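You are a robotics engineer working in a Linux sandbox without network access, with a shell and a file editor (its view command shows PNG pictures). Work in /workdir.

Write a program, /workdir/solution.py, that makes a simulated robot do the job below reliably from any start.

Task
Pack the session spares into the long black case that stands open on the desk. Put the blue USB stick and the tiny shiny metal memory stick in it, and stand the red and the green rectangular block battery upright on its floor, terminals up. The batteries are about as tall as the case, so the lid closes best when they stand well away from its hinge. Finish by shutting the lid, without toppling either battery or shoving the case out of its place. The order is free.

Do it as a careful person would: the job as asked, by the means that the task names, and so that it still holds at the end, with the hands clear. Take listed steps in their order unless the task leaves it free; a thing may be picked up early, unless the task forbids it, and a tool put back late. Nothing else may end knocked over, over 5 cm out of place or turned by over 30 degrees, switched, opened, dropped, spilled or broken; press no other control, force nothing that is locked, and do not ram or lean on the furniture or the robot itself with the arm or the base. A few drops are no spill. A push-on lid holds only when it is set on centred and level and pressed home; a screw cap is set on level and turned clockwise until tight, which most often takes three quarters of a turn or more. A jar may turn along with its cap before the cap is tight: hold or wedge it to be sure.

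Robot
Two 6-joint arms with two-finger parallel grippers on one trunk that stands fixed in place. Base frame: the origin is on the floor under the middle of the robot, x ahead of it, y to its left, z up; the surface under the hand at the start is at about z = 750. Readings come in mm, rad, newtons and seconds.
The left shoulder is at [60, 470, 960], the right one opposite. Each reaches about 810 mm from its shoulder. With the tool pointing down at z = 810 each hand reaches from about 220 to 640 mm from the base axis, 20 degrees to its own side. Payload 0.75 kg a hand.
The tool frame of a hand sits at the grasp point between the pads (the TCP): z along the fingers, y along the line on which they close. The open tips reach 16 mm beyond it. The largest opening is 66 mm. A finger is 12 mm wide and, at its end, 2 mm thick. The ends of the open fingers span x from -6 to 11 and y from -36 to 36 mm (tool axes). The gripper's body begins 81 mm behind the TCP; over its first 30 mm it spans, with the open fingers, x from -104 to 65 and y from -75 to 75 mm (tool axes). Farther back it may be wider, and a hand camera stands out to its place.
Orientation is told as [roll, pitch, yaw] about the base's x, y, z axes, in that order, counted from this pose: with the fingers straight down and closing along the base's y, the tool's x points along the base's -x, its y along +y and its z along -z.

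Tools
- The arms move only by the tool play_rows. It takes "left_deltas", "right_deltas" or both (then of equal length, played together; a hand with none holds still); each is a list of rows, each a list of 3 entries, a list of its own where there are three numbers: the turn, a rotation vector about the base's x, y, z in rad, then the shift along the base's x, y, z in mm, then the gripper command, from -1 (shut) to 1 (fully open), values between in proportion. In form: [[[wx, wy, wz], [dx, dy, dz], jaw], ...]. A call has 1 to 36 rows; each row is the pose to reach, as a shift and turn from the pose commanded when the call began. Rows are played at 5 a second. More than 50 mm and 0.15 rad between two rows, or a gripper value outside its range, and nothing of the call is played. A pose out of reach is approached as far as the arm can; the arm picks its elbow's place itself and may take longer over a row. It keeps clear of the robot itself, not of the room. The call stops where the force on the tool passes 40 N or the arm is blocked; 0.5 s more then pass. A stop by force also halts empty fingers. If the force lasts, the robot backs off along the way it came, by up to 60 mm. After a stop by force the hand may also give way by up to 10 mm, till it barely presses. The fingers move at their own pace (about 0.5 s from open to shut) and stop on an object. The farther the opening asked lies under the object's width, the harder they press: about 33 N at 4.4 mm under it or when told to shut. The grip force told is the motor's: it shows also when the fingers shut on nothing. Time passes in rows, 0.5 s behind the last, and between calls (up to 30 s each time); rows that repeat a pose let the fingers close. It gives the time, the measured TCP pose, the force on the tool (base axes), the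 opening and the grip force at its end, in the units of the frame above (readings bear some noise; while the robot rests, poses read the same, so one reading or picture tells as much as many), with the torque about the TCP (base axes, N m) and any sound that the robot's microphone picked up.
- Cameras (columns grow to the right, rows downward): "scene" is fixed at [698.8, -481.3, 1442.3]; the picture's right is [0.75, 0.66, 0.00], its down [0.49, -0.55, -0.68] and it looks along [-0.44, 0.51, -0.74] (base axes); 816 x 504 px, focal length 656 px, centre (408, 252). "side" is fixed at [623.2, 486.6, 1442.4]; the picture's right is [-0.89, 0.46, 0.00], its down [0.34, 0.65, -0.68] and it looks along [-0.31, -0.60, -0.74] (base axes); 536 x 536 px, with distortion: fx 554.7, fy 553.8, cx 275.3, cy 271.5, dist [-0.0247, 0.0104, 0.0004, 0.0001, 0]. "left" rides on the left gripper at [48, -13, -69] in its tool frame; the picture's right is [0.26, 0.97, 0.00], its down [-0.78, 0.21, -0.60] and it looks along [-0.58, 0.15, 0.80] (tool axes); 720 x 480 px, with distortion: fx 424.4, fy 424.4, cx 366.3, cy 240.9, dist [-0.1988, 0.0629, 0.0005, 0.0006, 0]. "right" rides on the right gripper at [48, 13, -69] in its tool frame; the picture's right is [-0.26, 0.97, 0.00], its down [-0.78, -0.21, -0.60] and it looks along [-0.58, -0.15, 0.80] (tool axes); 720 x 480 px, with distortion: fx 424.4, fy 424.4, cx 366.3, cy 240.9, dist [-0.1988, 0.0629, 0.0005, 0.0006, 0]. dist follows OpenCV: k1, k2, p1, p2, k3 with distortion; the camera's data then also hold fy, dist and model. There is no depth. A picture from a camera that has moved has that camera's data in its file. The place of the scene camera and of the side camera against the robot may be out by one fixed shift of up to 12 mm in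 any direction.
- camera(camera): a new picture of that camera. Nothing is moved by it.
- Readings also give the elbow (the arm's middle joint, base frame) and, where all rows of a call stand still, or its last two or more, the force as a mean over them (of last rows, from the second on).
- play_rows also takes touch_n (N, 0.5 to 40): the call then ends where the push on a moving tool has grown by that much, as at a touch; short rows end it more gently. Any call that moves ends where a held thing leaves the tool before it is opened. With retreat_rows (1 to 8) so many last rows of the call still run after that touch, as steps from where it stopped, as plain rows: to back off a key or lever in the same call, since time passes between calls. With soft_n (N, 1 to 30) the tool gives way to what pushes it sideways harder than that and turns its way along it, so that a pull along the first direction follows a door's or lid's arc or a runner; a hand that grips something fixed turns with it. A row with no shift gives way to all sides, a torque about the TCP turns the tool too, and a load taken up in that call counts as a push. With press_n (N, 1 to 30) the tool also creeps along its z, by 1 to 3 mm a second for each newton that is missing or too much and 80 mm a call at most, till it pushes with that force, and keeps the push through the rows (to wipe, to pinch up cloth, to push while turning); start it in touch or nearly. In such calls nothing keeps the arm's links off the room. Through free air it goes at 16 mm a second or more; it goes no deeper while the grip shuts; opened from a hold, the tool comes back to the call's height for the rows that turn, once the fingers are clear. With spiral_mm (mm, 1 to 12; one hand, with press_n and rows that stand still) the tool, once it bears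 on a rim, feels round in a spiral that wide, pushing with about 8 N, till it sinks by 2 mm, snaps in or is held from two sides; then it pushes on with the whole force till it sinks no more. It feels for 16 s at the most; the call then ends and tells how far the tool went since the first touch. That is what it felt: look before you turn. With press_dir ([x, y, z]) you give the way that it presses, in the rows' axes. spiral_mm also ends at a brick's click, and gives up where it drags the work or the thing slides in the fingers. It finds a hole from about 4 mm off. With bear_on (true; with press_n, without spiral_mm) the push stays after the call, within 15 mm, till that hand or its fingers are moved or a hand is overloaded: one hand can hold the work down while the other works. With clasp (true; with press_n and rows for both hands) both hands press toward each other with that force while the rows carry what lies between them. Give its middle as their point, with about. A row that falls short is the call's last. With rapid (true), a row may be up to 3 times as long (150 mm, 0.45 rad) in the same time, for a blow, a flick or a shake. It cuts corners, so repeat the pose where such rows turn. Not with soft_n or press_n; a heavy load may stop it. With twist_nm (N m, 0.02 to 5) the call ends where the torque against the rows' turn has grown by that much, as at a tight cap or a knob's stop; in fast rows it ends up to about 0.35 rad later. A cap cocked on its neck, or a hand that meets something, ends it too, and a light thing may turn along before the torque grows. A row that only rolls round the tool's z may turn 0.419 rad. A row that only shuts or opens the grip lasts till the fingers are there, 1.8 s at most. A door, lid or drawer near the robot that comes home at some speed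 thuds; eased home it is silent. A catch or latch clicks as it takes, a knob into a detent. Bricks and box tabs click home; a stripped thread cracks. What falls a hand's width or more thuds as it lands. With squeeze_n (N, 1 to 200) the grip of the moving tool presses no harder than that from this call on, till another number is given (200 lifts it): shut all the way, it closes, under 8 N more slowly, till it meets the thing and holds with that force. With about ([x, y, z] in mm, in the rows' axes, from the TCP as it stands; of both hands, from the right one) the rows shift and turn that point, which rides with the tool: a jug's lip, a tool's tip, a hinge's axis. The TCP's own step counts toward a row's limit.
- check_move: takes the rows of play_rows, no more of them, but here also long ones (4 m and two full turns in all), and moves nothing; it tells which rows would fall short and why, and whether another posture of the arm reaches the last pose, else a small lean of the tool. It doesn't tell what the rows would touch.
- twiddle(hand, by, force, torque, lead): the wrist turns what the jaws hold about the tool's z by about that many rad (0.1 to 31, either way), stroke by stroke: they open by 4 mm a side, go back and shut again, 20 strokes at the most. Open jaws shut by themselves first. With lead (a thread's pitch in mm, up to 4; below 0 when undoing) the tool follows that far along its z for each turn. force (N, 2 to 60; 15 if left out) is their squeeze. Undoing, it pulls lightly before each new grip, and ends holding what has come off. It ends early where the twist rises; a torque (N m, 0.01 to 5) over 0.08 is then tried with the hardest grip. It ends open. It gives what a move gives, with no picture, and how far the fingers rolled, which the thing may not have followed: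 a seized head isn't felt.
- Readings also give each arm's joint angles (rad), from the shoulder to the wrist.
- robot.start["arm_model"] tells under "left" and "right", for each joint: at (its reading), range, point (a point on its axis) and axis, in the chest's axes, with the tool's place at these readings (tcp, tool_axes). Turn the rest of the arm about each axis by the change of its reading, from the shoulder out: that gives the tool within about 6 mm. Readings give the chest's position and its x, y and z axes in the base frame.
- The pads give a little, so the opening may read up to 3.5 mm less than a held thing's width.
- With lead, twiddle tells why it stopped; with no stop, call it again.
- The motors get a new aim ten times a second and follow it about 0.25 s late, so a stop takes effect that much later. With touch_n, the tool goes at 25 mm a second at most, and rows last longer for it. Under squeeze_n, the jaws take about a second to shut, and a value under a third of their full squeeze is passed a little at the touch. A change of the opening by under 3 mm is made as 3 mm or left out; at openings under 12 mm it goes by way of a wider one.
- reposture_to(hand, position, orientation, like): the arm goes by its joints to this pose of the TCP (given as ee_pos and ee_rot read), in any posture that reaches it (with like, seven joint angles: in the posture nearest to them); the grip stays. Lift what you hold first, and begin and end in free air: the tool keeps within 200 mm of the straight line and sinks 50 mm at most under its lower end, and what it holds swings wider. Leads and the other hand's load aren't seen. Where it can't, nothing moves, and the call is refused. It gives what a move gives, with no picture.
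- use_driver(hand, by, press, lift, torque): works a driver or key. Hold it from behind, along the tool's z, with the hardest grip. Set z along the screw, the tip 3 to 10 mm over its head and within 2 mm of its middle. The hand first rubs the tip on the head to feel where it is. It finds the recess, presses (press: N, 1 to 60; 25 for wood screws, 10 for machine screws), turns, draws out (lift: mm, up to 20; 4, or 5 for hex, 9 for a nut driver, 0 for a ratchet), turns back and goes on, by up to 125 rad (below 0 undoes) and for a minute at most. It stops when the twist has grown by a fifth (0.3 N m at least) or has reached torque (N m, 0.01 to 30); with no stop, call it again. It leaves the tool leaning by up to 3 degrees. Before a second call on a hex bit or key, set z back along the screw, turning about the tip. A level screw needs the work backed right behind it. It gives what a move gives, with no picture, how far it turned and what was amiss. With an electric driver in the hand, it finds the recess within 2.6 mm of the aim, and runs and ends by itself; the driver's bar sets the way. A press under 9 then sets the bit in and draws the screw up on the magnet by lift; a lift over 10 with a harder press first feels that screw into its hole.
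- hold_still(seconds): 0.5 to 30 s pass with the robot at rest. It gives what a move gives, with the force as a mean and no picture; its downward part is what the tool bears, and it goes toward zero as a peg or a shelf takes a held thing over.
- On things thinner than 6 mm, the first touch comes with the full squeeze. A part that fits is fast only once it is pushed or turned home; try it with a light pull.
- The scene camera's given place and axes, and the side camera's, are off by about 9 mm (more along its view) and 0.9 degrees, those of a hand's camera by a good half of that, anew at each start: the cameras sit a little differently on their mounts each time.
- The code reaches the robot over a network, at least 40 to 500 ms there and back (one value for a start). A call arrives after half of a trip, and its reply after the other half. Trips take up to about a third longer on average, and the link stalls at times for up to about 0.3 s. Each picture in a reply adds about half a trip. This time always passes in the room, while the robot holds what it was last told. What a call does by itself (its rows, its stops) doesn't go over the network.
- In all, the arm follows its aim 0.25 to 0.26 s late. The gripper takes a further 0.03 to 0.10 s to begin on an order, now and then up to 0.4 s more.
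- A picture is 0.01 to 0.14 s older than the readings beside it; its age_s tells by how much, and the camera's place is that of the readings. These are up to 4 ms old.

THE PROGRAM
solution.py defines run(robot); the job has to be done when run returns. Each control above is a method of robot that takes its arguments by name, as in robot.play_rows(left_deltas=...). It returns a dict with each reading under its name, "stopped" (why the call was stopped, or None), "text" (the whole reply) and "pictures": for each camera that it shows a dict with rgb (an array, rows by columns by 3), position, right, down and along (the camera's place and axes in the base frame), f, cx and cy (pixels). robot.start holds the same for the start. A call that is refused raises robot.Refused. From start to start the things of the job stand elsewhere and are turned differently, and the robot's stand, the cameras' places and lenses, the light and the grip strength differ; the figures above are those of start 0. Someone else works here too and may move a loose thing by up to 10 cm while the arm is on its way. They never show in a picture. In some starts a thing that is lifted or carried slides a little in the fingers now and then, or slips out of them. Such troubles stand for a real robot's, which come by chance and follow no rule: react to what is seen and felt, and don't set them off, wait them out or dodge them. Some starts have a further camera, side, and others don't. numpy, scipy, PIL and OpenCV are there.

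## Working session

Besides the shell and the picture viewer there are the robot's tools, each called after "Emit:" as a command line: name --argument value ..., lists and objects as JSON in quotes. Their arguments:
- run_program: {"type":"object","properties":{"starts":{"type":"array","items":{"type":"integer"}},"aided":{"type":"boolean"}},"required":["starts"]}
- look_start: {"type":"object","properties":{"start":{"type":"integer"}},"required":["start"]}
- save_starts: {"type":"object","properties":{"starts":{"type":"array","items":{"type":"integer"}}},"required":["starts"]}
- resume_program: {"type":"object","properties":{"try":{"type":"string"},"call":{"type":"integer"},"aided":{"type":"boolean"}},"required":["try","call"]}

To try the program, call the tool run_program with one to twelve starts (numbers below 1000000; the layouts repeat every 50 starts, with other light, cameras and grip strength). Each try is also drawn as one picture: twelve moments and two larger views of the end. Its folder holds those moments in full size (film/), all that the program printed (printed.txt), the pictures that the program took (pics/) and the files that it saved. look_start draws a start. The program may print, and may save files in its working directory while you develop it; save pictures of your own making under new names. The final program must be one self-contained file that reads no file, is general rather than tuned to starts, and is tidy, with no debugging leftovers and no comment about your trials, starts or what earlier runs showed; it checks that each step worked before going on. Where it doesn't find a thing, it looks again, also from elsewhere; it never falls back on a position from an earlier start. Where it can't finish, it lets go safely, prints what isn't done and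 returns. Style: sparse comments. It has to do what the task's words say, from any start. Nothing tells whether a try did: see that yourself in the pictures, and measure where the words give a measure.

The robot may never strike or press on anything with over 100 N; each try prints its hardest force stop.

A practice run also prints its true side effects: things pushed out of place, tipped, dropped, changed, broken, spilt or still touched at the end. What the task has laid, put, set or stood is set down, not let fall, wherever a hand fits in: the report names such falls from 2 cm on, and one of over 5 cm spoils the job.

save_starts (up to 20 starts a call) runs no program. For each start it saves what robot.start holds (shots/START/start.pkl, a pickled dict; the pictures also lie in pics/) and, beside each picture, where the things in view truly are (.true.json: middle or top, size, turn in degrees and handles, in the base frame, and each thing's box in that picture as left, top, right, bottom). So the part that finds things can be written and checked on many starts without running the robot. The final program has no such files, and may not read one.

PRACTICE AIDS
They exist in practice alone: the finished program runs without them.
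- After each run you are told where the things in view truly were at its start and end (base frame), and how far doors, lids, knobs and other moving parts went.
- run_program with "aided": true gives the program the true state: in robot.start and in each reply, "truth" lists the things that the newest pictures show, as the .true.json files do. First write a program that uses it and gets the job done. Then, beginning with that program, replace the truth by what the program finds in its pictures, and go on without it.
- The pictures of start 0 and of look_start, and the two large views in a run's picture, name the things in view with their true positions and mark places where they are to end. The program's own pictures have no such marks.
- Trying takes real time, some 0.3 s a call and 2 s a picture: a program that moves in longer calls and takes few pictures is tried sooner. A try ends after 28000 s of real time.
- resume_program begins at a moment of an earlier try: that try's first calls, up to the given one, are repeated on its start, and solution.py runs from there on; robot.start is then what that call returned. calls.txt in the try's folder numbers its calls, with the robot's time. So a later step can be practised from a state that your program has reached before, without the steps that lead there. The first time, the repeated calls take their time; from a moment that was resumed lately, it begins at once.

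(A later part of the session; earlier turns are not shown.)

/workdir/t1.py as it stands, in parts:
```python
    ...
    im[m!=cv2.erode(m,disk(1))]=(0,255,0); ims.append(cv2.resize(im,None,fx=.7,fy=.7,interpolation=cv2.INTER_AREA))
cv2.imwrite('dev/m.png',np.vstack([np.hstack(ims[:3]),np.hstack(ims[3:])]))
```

Emit:
run_program --starts '[100,101,103,104,105,106,107,108,109,110,111,112]'

```text
start 100: the program ran to its end; ended at 245 s after 116 calls; force stops 0; side effects: none; picture: runs/022_start100/film.png
truly, at the start (base frame, mm): usb stick middle [512.0, -162.0, 754.0], turned 153.0 degrees; microphone case inside top [430.0, 0.0, 755.0], turned -90.0 degrees; memory stick middle [412.0, -280.0, 752.0], turned 99.0 degrees; block battery middle [455.0, 146.0, 774.0], turned 19.0 degrees; block battery middle [533.0, 240.0, 774.0], turned -134.0 degrees; microphone case lid middle [505.0, 0.0, 848.0], turned to 115.0 degrees (shut 0.0, open 115.0); microphone case middle [430.0, 0.0, 776.0], turned -90.0 degrees
truly, at the end (base frame, mm): microphone case lid middle [429.0, 2.0, 806.0], turned to 1.1 degrees (shut 0.0, open 115.0); microfibre cloth middle [521.0, -549.0, 753.0], its own corners [[355.0, -379.0, 753.0], [353.0, -703.0, 754.0], [676.0, -711.0, 753.0], [678.0, -388.0, 755.0]], 100% lying open; cassette middle [655.0, 290.0, 755.0], turned -96.0 degrees; cassette middle [670.0, 420.0, 755.0], turned -86.0 degrees; percussion shaker middle [665.0, 185.0, 805.0], turned -90.0 degrees; mug middle [675.0, 570.0, 797.0], turned 50.0 degrees; microphone case middle [431.0, 2.0, 776.0], turned -90.0 degrees
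truly, parts that move: microphone case lid turns from 0 (shut) to 115 (open) degrees: 115 at the start, 1 to 115 on the way, 1.1 at the end; tape stop key slides from 0 (shut) to 4 (open) mm: -0 at the start, -0 to -0 on the way, -0 at the end

start 101: the program ran to its end; ended at 324 s after 126 calls; force stops 0; side effects: none; picture: runs/022_start101/film.png
truly, at the start (base frame, mm): usb stick middle [443.0, -202.0, 754.0], turned -78.0 degrees; microphone case inside top [480.0, 0.0, 755.0], turned -90.0 degrees; memory stick middle [587.0, -253.0, 752.0], turned 20.0 degrees; block battery middle [414.0, 247.0, 774.0], turned -137.0 degrees; block battery middle [615.0, 158.0, 774.0], turned -10.0 degrees; microphone case lid middle [555.0, 0.0, 848.0], turned to 115.0 degrees (shut 0.0, open 115.0); microphone case middle [480.0, 0.0, 776.0], turned -90.0 degrees; percussion shaker middle [715.0, 185.0, 805.0], turned -90.0 degrees; touch stylus middle [690.0, 49.0, 754.0], turned -85.0 degrees
truly, at the end (base frame, mm): microphone case lid middle [480.0, -2.0, 806.0], turned to 1.1 degrees (shut 0.0, open 115.0); microfibre cloth middle [570.0, -549.0, 753.0], its own corners [[405.0, -380.0, 753.0], [403.0, -703.0, 754.0], [726.0, -711.0, 753.0], [728.0, -388.0, 755.0]], 100% lying open
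truly, parts that move: microphone case lid turns from 0 (shut) to 115 (open) degrees: 115 at the start, 1.1 to 115 on the way, 1.1 at the end; tape play key slides from 0 (shut) to 4 (open) mm: -0 at the start, -0 to -0 on the way, -0 at the end; tape rewind key slides from 0 (shut) to 4 (open) mm: -0 at the start, -0 to -0 on the way, -0 at the end

start 103: the program ran to its end; ended at 304 s after 115 calls; force stops 0; side effects: none; picture: runs/022_start103/film.png
truly, at the start (base frame, mm): usb stick middle [473.0, -170.0, 754.0], turned 60.0 degrees; microphone case inside top [430.0, 0.0, 755.0], turned -90.0 degrees; memory stick middle [460.0, -312.0, 752.0], turned -115.0 degrees; block battery middle [372.0, 228.0, 774.0], turned 94.0 degrees; block battery middle [565.0, 188.0, 774.0], turned 3.0 degrees; microphone case lid middle [505.0, 0.0, 848.0], turned to 115.0 degrees (shut 0.0, open 115.0); microphone case middle [430.0, 0.0, 776.0], turned -90.0 degrees; percussion shaker middle [665.0, 185.0, 805.0], turned -90.0 degrees
truly, at the end (base frame, mm): microphone case lid middle [427.0, 0.0, 806.0], turned to 1.2 degrees (shut 0.0, open 115.0); microfibre cloth middle [520.0, -549.0, 753.0], its own corners [[355.0, -380.0, 753.0], [353.0, -703.0, 754.0], [676.0, -711.0, 753.0], [678.0, -388.0, 755.0]], 100% lying open; cassette middle [655.0, 290.0, 755.0], turned -96.0 degrees; cassette middle [670.0, 420.0, 755.0], turned -86.0 degrees; mug middle [675.0, 570.0, 797.0], turned 50.0 degrees; percussion shaker middle [665.0, 185.0, 805.0], turned -90.0 degrees; microphone case middle [429.0, 0.0, 776.0], turned -90.0 degrees
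truly, parts that move: microphone case lid turns from 0 (shut) to 115 (open) degrees: 115 at the start, 1.1 to 115 on the way, 1.2 at the end

start 104: the program ran to its end; ended at 311 s after 128 calls; force stops 0; side effects: none; picture: runs/022_start104/film.png
truly, at the start (base frame, mm): usb stick middle [404.0, -160.0, 754.0], turned 173.0 degrees; microphone case inside top [380.0, 0.0, 755.0], turned -90.0 degrees; memory stick middle [458.0, -223.0, 752.0], turned -5.0 degrees; block battery middle [386.0, 167.0, 774.0], turned -138.0 degrees; block battery middle [472.0, 136.0, 774.0], turned 62.0 degrees; microphone case lid middle [455.0, 0.0, 848.0], turned to 115.0 degrees (shut 0.0, open 115.0); microphone case middle [380.0, 0.0, 776.0], turned -90.0 degrees; percussion shaker middle [615.0, 185.0, 805.0], turned -90.0 degrees; touch stylus middle [590.0, 49.0, 754.0], turned -85.0 degrees; cassette middle [605.0, 290.0, 755.0], turned -96.0 degrees; screen cleaning pad middle [685.0, 70.0, 764.0], turned -98.0 degrees; rechargeable battery middle [700.0, 239.0, 761.0], turned 0.0 degrees; rechargeable battery middle [700.0, 268.0, 761.0], turned 0.0 degrees; battery tray middle [700.0, 270.0, 758.0], turned -90.0 degrees; rechargeable battery middle [700.0, 300.0, 761.0], turned 0.0 degrees; cassette middle [620.0, 420.0, 755.0], turned -86.0 degrees
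truly, at the end (base frame, mm): microphone case lid middle [380.0, 3.0, 806.0], turned to 1.1 degrees (shut 0.0, open 115.0); microfibre cloth middle [470.0, -549.0, 753.0], its own corners [[305.0, -380.0, 753.0], [303.0, -703.0, 754.0], [626.0, -711.0, 753.0], [628.0, -388.0, 755.0]], 100% lying open; cassette middle [605.0, 290.0, 755.0], turned -96.0 degrees; cassette middle [620.0, 420.0, 755.0], turned -86.0 degrees; mug middle [625.0, 570.0, 797.0], turned 50.0 degrees; percussion shaker middle [615.0, 185.0, 805.0], turned -90.0 degrees; green patch lead middle [699.0, -266.0, 771.0]; microphone case middle [382.0, 3.0, 776.0], turned -89.0 degrees; headphone lead middle [724.0, -352.0, 786.0]; lid middle [630.0, 690.0, 960.0], turned -90.0 degrees; tape stop key middle [722.0, 376.0, 795.0], slid to -0.0 (shut 0.0, open 4.0); tape play key middle [722.0, 420.0, 795.0], slid to -0.0 (shut 0.0, open 4.0); rechargeable battery middle [700.0, 300.0, 761.0], turned 0.0 degrees
truly, parts that move: microphone case lid turns from 0 (shut) to 115 (open) degrees: 115 at the start, 1 to 115 on the way, 1.1 at the end; tape stop key slides from 0 (shut) to 4 (open) mm: -0 at the start, -0 to -0 on the way, -0 at the end; tape play key slides from 0 (shut) to 4 (open) mm: -0 at the start, -0 to -0 on the way, -0 at the end

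start 105: the program ran to its end; ended at 274 s after 117 calls; force stops 0; side effects: none; picture: runs/022_start105/film.png
truly, at the start (base frame, mm): usb stick middle [410.0, -332.0, 754.0], turned 130.0 degrees; microphone case inside top [380.0, 0.0, 755.0], turned -90.0 degrees; memory stick middle [499.0, -284.0, 752.0], turned -99.0 degrees; block battery middle [342.0, 163.0, 774.0], turned 143.0 degrees; block battery middle [435.0, 150.0, 774.0], turned 96.0 degrees; microphone case lid middle [455.0, 0.0, 848.0], turned to 115.0 degrees (shut 0.0, open 115.0); microphone case middle [380.0, 0.0, 776.0], turned -90.0 degrees; percussion shaker middle [615.0, 185.0, 805.0], turned -90.0 degrees; touch stylus middle [590.0, 50.0, 754.0], turned -85.0 degrees; cassette middle [605.0, 290.0, 755.0], turned -96.0 degrees; screen cleaning pad middle [685.0, 70.0, 764.0], turned -98.0 degrees
truly, at the end (base frame, mm): microphone case lid middle [379.0, -1.0, 806.0], turned to 1.1 degrees (shut 0.0, open 115.0); microfibre cloth middle [471.0, -549.0, 753.0], its own corners [[305.0, -379.0, 753.0], [303.0, -703.0, 754.0], [626.0, -711.0, 753.0], [628.0, -388.0, 755.0]], 100% lying open; cassette middle [605.0, 290.0, 755.0], turned -96.0 degrees; cassette middle [620.0, 420.0, 755.0], turned -86.0 degrees; percussion shaker middle [615.0, 185.0, 805.0], turned -90.0 degrees; mug middle [625.0, 570.0, 797.0], turned 50.0 degrees; microphone case middle [381.0, -1.0, 776.0], turned -90.0 degrees; green patch lead middle [699.0, -266.0, 771.0]; tape stop key middle [722.0, 376.0, 795.0], slid to -0.0 (shut 0.0, open 4.0); headphone lead middle [724.0, -352.0, 786.0]; rechargeable battery middle [700.0, 301.0, 761.0], turned 0.0 degrees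; tape play key middle [722.0, 420.0, 795.0], slid to -0.0 (shut 0.0, open 4.0)
truly, parts that move: microphone case lid turns from 0 (shut) to 115 (open) degrees: 115 at the start, 1 to 115 on the way, 1.1 at the end; tape stop key slides from 0 (shut) to 4 (open) mm: -0 at the start, -0 to -0 on the way, -0 at the end; tape play key slides from 0 (shut) to 4 (open) mm: -0 at the start, -0 to -0 on the way, -0 at the end; tape rewind key slides from 0 (shut) to 4 (open) mm: -0 at the start, -0 to -0 on the way, -0 at the end

start 106: the program ran to its end; ended at 289 s after 118 calls; force stops 0; side effects: none; picture: runs/022_start106/film.png
truly, at the start (base frame, mm): usb stick middle [452.0, -206.0, 754.0], turned 27.0 degrees; microphone case inside top [380.0, 0.0, 755.0], turned -90.0 degrees; memory stick middle [416.0, -329.0, 752.0], turned 60.0 degrees; block battery middle [417.0, 145.0, 774.0], turned 59.0 degrees; block battery middle [551.0, 89.0, 774.0], turned 100.0 degrees; microphone case lid middle [455.0, 0.0, 848.0], turned to 115.0 degrees (shut 0.0, open 115.0); microphone case middle [380.0, 0.0, 776.0], turned -90.0 degrees; percussion shaker middle [615.0, 185.0, 805.0], turned -90.0 degrees; touch stylus middle [590.0, 49.0, 754.0], turned -85.0 degrees; cassette middle [605.0, 290.0, 755.0], turned -96.0 degrees; screen cleaning pad middle [685.0, 70.0, 764.0], turned -98.0 degrees
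truly, at the end (base frame, mm): microphone case lid middle [379.0, 1.0, 806.0], turned to 1.3 degrees (shut 0.0, open 115.0); microfibre cloth middle [470.0, -549.0, 753.0], its own corners [[305.0, -380.0, 753.0], [303.0, -703.0, 754.0], [626.0, -711.0, 753.0], [628.0, -388.0, 755.0]], 100% lying open; cassette middle [605.0, 290.0, 755.0], turned -96.0 degrees; cassette middle [620.0, 420.0, 755.0], turned -86.0 degrees; mug middle [625.0, 570.0, 797.0], turned 50.0 degrees; percussion shaker middle [615.0, 185.0, 805.0], turned -90.0 degrees; microphone case middle [381.0, 1.0, 776.0], turned -90.0 degrees; lid middle [630.0, 690.0, 960.0], turned -90.0 degrees; tape stop key middle [722.0, 376.0, 795.0], slid to -0.0 (shut 0.0, open 4.0); tape play key middle [722.0, 420.0, 795.0], slid to -0.0 (shut 0.0, open 4.0); rechargeable battery middle [700.0, 300.0, 761.0], turned 0.0 degrees; green patch lead middle [699.0, -266.0, 771.0]
truly, parts that move: microphone case lid turns from 0 (shut) to 115 (open) degrees: 115 at the start, 1.2 to 115 on the way, 1.3 at the end; tape stop key slides from 0 (shut) to 4 (open) mm: -0 at the start, -0 to -0 on the way, -0 at the end; tape play key slides from 0 (shut) to 4 (open) mm: -0 at the start, -0 to -0 on the way, -0 at the end

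start 107: the program ran to its end; ended at 344 s after 150 calls; force stops 0; side effects: none; picture: runs/022_start107/film.png
truly, at the start (base frame, mm): usb stick middle [324.0, -273.0, 754.0], turned -46.0 degrees; microphone case inside top [380.0, 0.0, 755.0], turned -90.0 degrees; memory stick middle [431.0, -213.0, 752.0], turned 50.0 degrees; block battery middle [318.0, 142.0, 774.0], turned -99.0 degrees; block battery middle [524.0, 94.0, 774.0], turned -133.0 degrees; microphone case lid middle [455.0, 0.0, 848.0], turned to 115.0 degrees (shut 0.0, open 115.0); microphone case middle [380.0, 0.0, 776.0], turned -90.0 degrees; percussion shaker middle [615.0, 185.0, 805.0], turned -90.0 degrees; cassette middle [605.0, 290.0, 755.0], turned -96.0 degrees; touch stylus middle [590.0, 49.0, 754.0], turned -85.0 degrees; screen cleaning pad middle [685.0, 70.0, 764.0], turned -98.0 degrees; rechargeable battery middle [700.0, 239.0, 761.0], turned 0.0 degrees; rechargeable battery middle [700.0, 268.0, 761.0], turned 0.0 degrees; battery tray middle [700.0, 270.0, 758.0], turned -90.0 degrees; rechargeable battery middle [700.0, 300.0, 761.0], turned 0.0 degrees; cassette middle [620.0, 420.0, 755.0], turned -86.0 degrees
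truly, at the end (base frame, mm): microphone case lid middle [380.0, 2.0, 806.0], turned to 1.2 degrees (shut 0.0, open 115.0); microfibre cloth middle [470.0, -549.0, 753.0], its own corners [[305.0, -380.0, 753.0], [303.0, -703.0, 754.0], [626.0, -711.0, 753.0], [628.0, -388.0, 755.0]], 100% lying open; cassette middle [605.0, 290.0, 755.0], turned -96.0 degrees; cassette middle [620.0, 420.0, 755.0], turned -86.0 degrees; percussion shaker middle [615.0, 185.0, 805.0], turned -90.0 degrees; mug middle [625.0, 570.0, 797.0], turned 50.0 degrees; microphone case middle [382.0, 2.0, 776.0], turned -90.0 degrees; tape stop key middle [722.0, 376.0, 795.0], slid to -0.0 (shut 0.0, open 4.0); rechargeable battery middle [700.0, 268.0, 761.0], turned 0.0 degrees; green patch lead middle [699.0, -266.0, 771.0]; battery tray middle [700.0, 270.0, 758.0], turned -90.0 degrees; headphone lead middle [724.0, -352.0, 786.0]; rechargeable battery middle [700.0, 239.0, 761.0], turned 0.0 degrees
truly, parts that move: microphone case lid turns from 0 (shut) to 115 (open) degrees: 115 at the start, 1 to 115 on the way, 1.2 at the end; tape play key slides from 0 (shut) to 4 (open) mm: -0 at the start, -0 to -0 on the way, -0 at the end; tape rewind key slides from 0 (shut) to 4 (open) mm: -0 at the start, -0 to -0 on the way, -0 at the end; tape stop key slides from 0 (shut) to 4 (open) mm: -0 at the start, -0 to -0 on the way, -0 at the end
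Starting over: the USB stick is not where it was

start 108: the program ran to its end; ended at 309 s after 124 calls; force stops 0; side effects: none; picture: runs/022_start108/film.png
truly, at the start (base frame, mm): usb stick middle [357.0, -188.0, 754.0], turned 40.0 degrees; microphone case inside top [380.0, 0.0, 755.0], turned -90.0 degrees; memory stick middle [391.0, -259.0, 752.0], turned -45.0 degrees; block battery middle [431.0, 197.0, 774.0], turned 113.0 degrees; block battery middle [527.0, 93.0, 774.0], turned 80.0 degrees; microphone case lid middle [455.0, 0.0, 848.0], turned to 115.0 degrees (shut 0.0, open 115.0); microphone case middle [380.0, 0.0, 776.0], turned -90.0 degrees; percussion shaker middle [615.0, 185.0, 805.0], turned -90.0 degrees; touch stylus middle [590.0, 50.0, 754.0], turned -85.0 degrees; yellow patch lead middle [680.0, -164.0, 769.0]
truly, at the end (base frame, mm): microphone case lid middle [380.0, 2.0, 806.0], turned to 1.0 degrees (shut 0.0, open 115.0); microfibre cloth middle [471.0, -549.0, 753.0], its own corners [[305.0, -379.0, 753.0], [303.0, -703.0, 754.0], [626.0, -711.0, 753.0], [628.0, -388.0, 755.0]], 100% lying open; cassette middle [605.0, 290.0, 755.0], turned -96.0 degrees; cassette middle [620.0, 420.0, 755.0], turned -86.0 degrees; mug middle [625.0, 570.0, 797.0], turned 50.0 degrees; percussion shaker middle [615.0, 185.0, 805.0], turned -90.0 degrees; microphone case middle [382.0, 2.0, 776.0], turned -89.0 degrees; tape stop key middle [722.0, 376.0, 795.0], slid to -0.0 (shut 0.0, open 4.0); green patch lead middle [699.0, -266.0, 771.0]; rechargeable battery middle [700.0, 269.0, 761.0], turned 0.0 degrees; headphone lead middle [724.0, -352.0, 786.0]; battery tray middle [700.0, 270.0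, 758.0], turned -90.0 degrees
truly, parts that move: microphone case lid turns from 0 (shut) to 115 (open) degrees: 115 at the start, 1 to 115 on the way, 1 at the end; tape play key slides from 0 (shut) to 4 (open) mm: -0 at the start, -0 to -0 on the way, -0 at the end; tape stop key slides from 0 (shut) to 4 (open) mm: -0 at the start, -0 to -0 on the way, -0 at the end

start 109: the program ran to its end; ended at 272 s after 114 calls; force stops 0; side effects: none; picture: runs/022_start109/film.png
truly, at the start (base frame, mm): usb stick middle [450.0, -164.0, 754.0], turned -74.0 degrees; microphone case inside top [380.0, 0.0, 755.0], turned -90.0 degrees; memory stick middle [403.0, -251.0, 752.0], turned 76.0 degrees; block battery middle [363.0, 219.0, 774.0], turned 147.0 degrees; block battery middle [542.0, 179.0, 774.0], turned -52.0 degrees; microphone case lid middle [455.0, 0.0, 848.0], turned to 115.0 degrees (shut 0.0, open 115.0); microphone case middle [380.0, 0.0, 776.0], turned -90.0 degrees; percussion shaker middle [615.0, 185.0, 805.0], turned -90.0 degrees; touch stylus middle [590.0, 50.0, 754.0], turned -85.0 degrees; cassette middle [605.0, 290.0, 755.0], turned -96.0 degrees
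truly, at the end (base frame, mm): microphone case lid middle [378.0, -1.0, 806.0], turned to 1.0 degrees (shut 0.0, open 115.0); microfibre cloth middle [471.0, -549.0, 753.0], its own corners [[305.0, -379.0, 753.0], [303.0, -703.0, 754.0], [626.0, -711.0, 753.0], [628.0, -388.0, 755.0]], 100% lying open; cassette middle [605.0, 290.0, 755.0], turned -96.0 degrees; cassette middle [620.0, 420.0, 755.0], turned -86.0 degrees; percussion shaker middle [615.0, 185.0, 805.0], turned -90.0 degrees; mug middle [625.0, 570.0, 797.0], turned 50.0 degrees; microphone case middle [380.0, -1.0, 776.0], turned -90.0 degrees; tape stop key middle [722.0, 376.0, 795.0], slid to -0.0 (shut 0.0, open 4.0); rechargeable battery middle [700.0, 301.0, 761.0], turned 0.0 degrees; tape play key middle [722.0, 420.0, 795.0], slid to -0.0 (shut 0.0, open 4.0); lid middle [630.0, 690.0, 960.0], turned -90.0 degrees; green patch lead middle [699.0, -266.0, 771.0]; rechargeable battery middle [700.0, 269.0, 761.0], turned 0.0 degrees
truly, parts that move: microphone case lid turns from 0 (shut) to 115 (open) degrees: 115 at the start, 1 to 115 on the way, 1 at the end; tape stop key slides from 0 (shut) to 4 (open) mm: -0 at the start, -0 to -0 on the way, -0 at the end; tape play key slides from 0 (shut) to 4 (open) mm: -0 at the start, -0 to -0 on the way, -0 at the end

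start 110: the program ran to its end; ended at 333 s after 149 calls; force stops 0; side effects: none; picture: runs/022_start110/film.png
truly, at the start (base frame, mm): usb stick middle [431.0, -199.0, 754.0], turned -8.0 degrees; microphone case inside top [480.0, -50.0, 755.0], turned -90.0 degrees; memory stick middle [468.0, -259.0, 752.0], turned -17.0 degrees; block battery middle [455.0, 126.0, 774.0], turned 26.0 degrees; block battery middle [597.0, 183.0, 774.0], turned 43.0 degrees; microphone case lid middle [555.0, -50.0, 848.0], turned to 115.0 degrees (shut 0.0, open 115.0); microphone case middle [480.0, -50.0, 776.0], turned -90.0 degrees; percussion shaker middle [715.0, 135.0, 805.0], turned -90.0 degrees; touch stylus middle [690.0, -1.0, 754.0], turned -85.0 degrees
truly, at the end (base frame, mm): microphone case lid middle [478.0, -50.0, 806.0], turned to 1.3 degrees (shut 0.0, open 115.0); microfibre cloth middle [570.0, -599.0, 753.0], its own corners [[405.0, -430.0, 753.0], [403.0, -753.0, 754.0], [726.0, -761.0, 753.0], [728.0, -438.0, 755.0]], 100% lying open; microphone case middle [480.0, -50.0, 776.0], turned -90.0 degrees
truly, parts that move: microphone case lid turns from 0 (shut) to 115 (open) degrees: 115 at the start, 1.2 to 115 on the way, 1.3 at the end; tape stop key slides from 0 (shut) to 4 (open) mm: -0 at the start, -0 to -0 on the way, -0 at the end
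Starting over: there is no room for the green battery

start 111: the program ran to its end; ended at 295 s after 126 calls; force stops 0; side effects: none; picture: runs/022_start111/film.png
truly, at the start (base frame, mm): usb stick middle [574.0, -227.0, 754.0], turned -159.0 degrees; microphone case inside top [430.0, 0.0, 755.0], turned -90.0 degrees; memory stick middle [408.0, -135.0, 752.0], turned 18.0 degrees; block battery middle [462.0, 145.0, 774.0], turned -151.0 degrees; block battery middle [585.0, 99.0, 774.0], turned -76.0 degrees; microphone case lid middle [505.0, 0.0, 848.0], turned to 115.0 degrees (shut 0.0, open 115.0); microphone case middle [430.0, 0.0, 776.0], turned -90.0 degrees
truly, at the end (base frame, mm): microphone case lid middle [429.0, 2.0, 806.0], turned to 1.1 degrees (shut 0.0, open 115.0); microfibre cloth middle [521.0, -549.0, 753.0], its own corners [[355.0, -379.0, 753.0], [353.0, -703.0, 754.0], [676.0, -711.0, 753.0], [678.0, -388.0, 755.0]], 100% lying open; cassette middle [655.0, 290.0, 755.0], turned -96.0 degrees; cassette middle [670.0, 420.0, 755.0], turned -86.0 degrees; mug middle [675.0, 570.0, 797.0], turned 50.0 degrees; percussion shaker middle [665.0, 185.0, 805.0], turned -90.0 degrees; microphone case middle [431.0, 2.0, 776.0], turned -90.0 degrees
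truly, parts that move: microphone case lid turns from 0 (shut) to 115 (open) degrees: 115 at the start, 1 to 115 on the way, 1.1 at the end

start 112: the program ran to its end; ended at 283 s after 115 calls; force stops 0; side effects: none; picture: runs/022_start112/film.png
truly, at the start (base frame, mm): usb stick middle [427.0, -337.0, 754.0], turned 169.0 degrees; microphone case inside top [480.0, -50.0, 755.0], turned -90.0 degrees; memory stick middle [597.0, -203.0, 752.0], turned 122.0 degrees; block battery middle [463.0, 179.0, 774.0], turned -10.0 degrees; block battery middle [522.0, 145.0, 774.0], turned -171.0 degrees; microphone case lid middle [555.0, -50.0, 848.0], turned to 115.0 degrees (shut 0.0, open 115.0); microphone case middle [480.0, -50.0, 776.0], turned -90.0 degrees
truly, at the end (base frame, mm): microphone case lid middle [478.0, -51.0, 806.0], turned to 1.3 degrees (shut 0.0, open 115.0); microfibre cloth middle [571.0, -599.0, 753.0], its own corners [[405.0, -429.0, 753.0], [403.0, -753.0, 754.0], [726.0, -761.0, 753.0], [728.0, -438.0, 755.0]], 100% lying open; microphone case middle [480.0, -51.0, 776.0], turned -90.0 degrees
truly, parts that move: microphone case lid turns from 0 (shut) to 115 (open) degrees: 115 at the start, 1.2 to 115 on the way, 1.3 at the end
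```

```bash
cd /workdir && ls runs/022_start100 runs/022_start100/pics | tr '\n' ' '; tail -32 runs/022_start100/calls.txt | cut -c1-100; cat runs/022_start100/pics/$(ls runs/022_start100/pics | grep json | tail -1) | head -c 700
```

```text
runs/022_start100: calls.txt film film.png pics printed.txt solution.py  runs/022_start100/pics: 000_left.json 000_left.png 000_right.json 000_right.png 000_scene.json 000_scene.png 000_side.json 000_side.png 002_left.json 002_left.png 003_right.json 003_right.png 006_left.json 006_left.png 007_right.json 007_right.png 009_left.json 009_left.png 010_right.json 010_right.png 013_left.json 013_left.png 014_right.json 014_right.png 016_left.json 016_left.png 017_right.json 017_right.png 018_scene.json 018_scene.png 019_side.json 019_side.png 022_right.json 022_right.png 025_right.json 025_right.png 037_scene.json 037_scene.png 038_side.json 038_side.png 047_right.json 047_right.png 051_right.json 051_right.png 067_scene.json 067_scene.png 068_side.json 068_side.png 076_left.json 076_left.png 080_left.json 080_left.png 089_scene.json 089_scene.png 090_side.json 090_side.png 099_left.json 099_left.png 102_left.json 102_left.png 110_scene.json 110_scene.png 111_side.json 111_side.png 119_left.json 119_left.png 121_left.json 121_left.png 126_scene.json 126_scene.png 127_side.json 127_side.png 136_left.json 136_left.png 137_right.json 137_right.png 138_scene.json 138_scene.png 139_side.json 139_side.png 85 174.4 s play_rows
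86 176.3 s play_rows
87 179.3 s play_rows
88 183.6 s play_rows
89 184.6 s play_rows
90 184.6 s camera
91 184.8 s camera
92 188.0 s play_rows
93 190.1 s play_rows
94 192.9 s play_rows
95 198.1 s play_rows
96 203.3 s play_rows
97 204.4 s play_rows
98 204.5 s camera
99 206.0 s play_rows
100 206.0 s camera
101 211.5 s play_rows
102 217.7 s play_rows
103 218.6 s play_rows
104 218.7 s camera
105 218.8 s camera
106 220.9 s play_rows
107 228.7 s play_rows
108 232.4 s play_rows
109 235.0 s play_rows
110 238.4 s play_rows
111 240.1 s play_rows
112 243.7 s play_rows
113 243.7 s camera
114 244.2 s camera
115 244.7 s camera
116 244.8 s camera
{"position": [726.7, -455.2, 1444.5], "right": [0.7132, 0.7009, 0.0], "down": [0.498, -0.5067, -0.7037], "along": [-0.4933, 0.5019, -0.7104], "f": 526.5, "cx": 275.3, "cy": 271.5, "fy": 525.6, "dist": [-0.0247, 0.0104, 0.0004, 0.0001, 0], "model": "radial", "age_s": 0.09}
```

```bash
cd /workdir && cat > chk.py <<'E'
"""chk.py run-prefix: last inspection picture and the case crop just before the lid is shut"""
import sys,glob,json,cv2,numpy as np
ims=[]
for d in sorted(sum((glob.glob(f'runs/{a}*') for a in sys.argv[1:]),[])):
    P=sorted(glob.glob(d+'/pics/*.png')); H=[p for p in P if 'left' in p or 'right' in p][:-2]
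    n=len({p.split('_')[-1] for p in P})-2; F=[p for p in P if 'scene' in p or 'side' in p][:-n][-n:]
    g=lambda im:(255*(im/255.)**.5).astype(np.uint8)
    a=g(cv2.resize(cv2.imread(H[-1]),(300,200),interpolation=cv2.INTER_AREA))
    f=F[-1]; j=json.load(open(f[:-3]+'json')); im=cv2.imread(f)
    c=json.load(open(H[-1][:-3]+'json')); t=np.array(c['position']); al=np.array(c['along']); p=t+al*(790-t[2])/al[2]; p[1]-=60
    v=p-j['position']; u=np.array([v@j['right'],v@j['down']])/(v@j['along'])*j['f']+[j['cx'],j['cy']]
    k=200/(330*j['f']/np.linalg.norm(v))
    b=g(cv2.warpAffine(im,np.array([[k,0,100-k*u[0]],[0,k,100-k*u[1]]]),(200,200),flags=cv2.INTER_CUBIC))
    im=np.hstack([a,b]); cv2.putText(im,d.split('start')[1],(4,16),0,.6,(0,255,255),2); ims.append(im)
while len(ims)%3: ims.append(ims[0]*0)
cv2.imwrite('dev/m.png',np.vstack([np.hstack(ims[k:k+3]) for k in range(0,len(ims),3)]))
E
python chk.py 022
```

```text
(no output)
```

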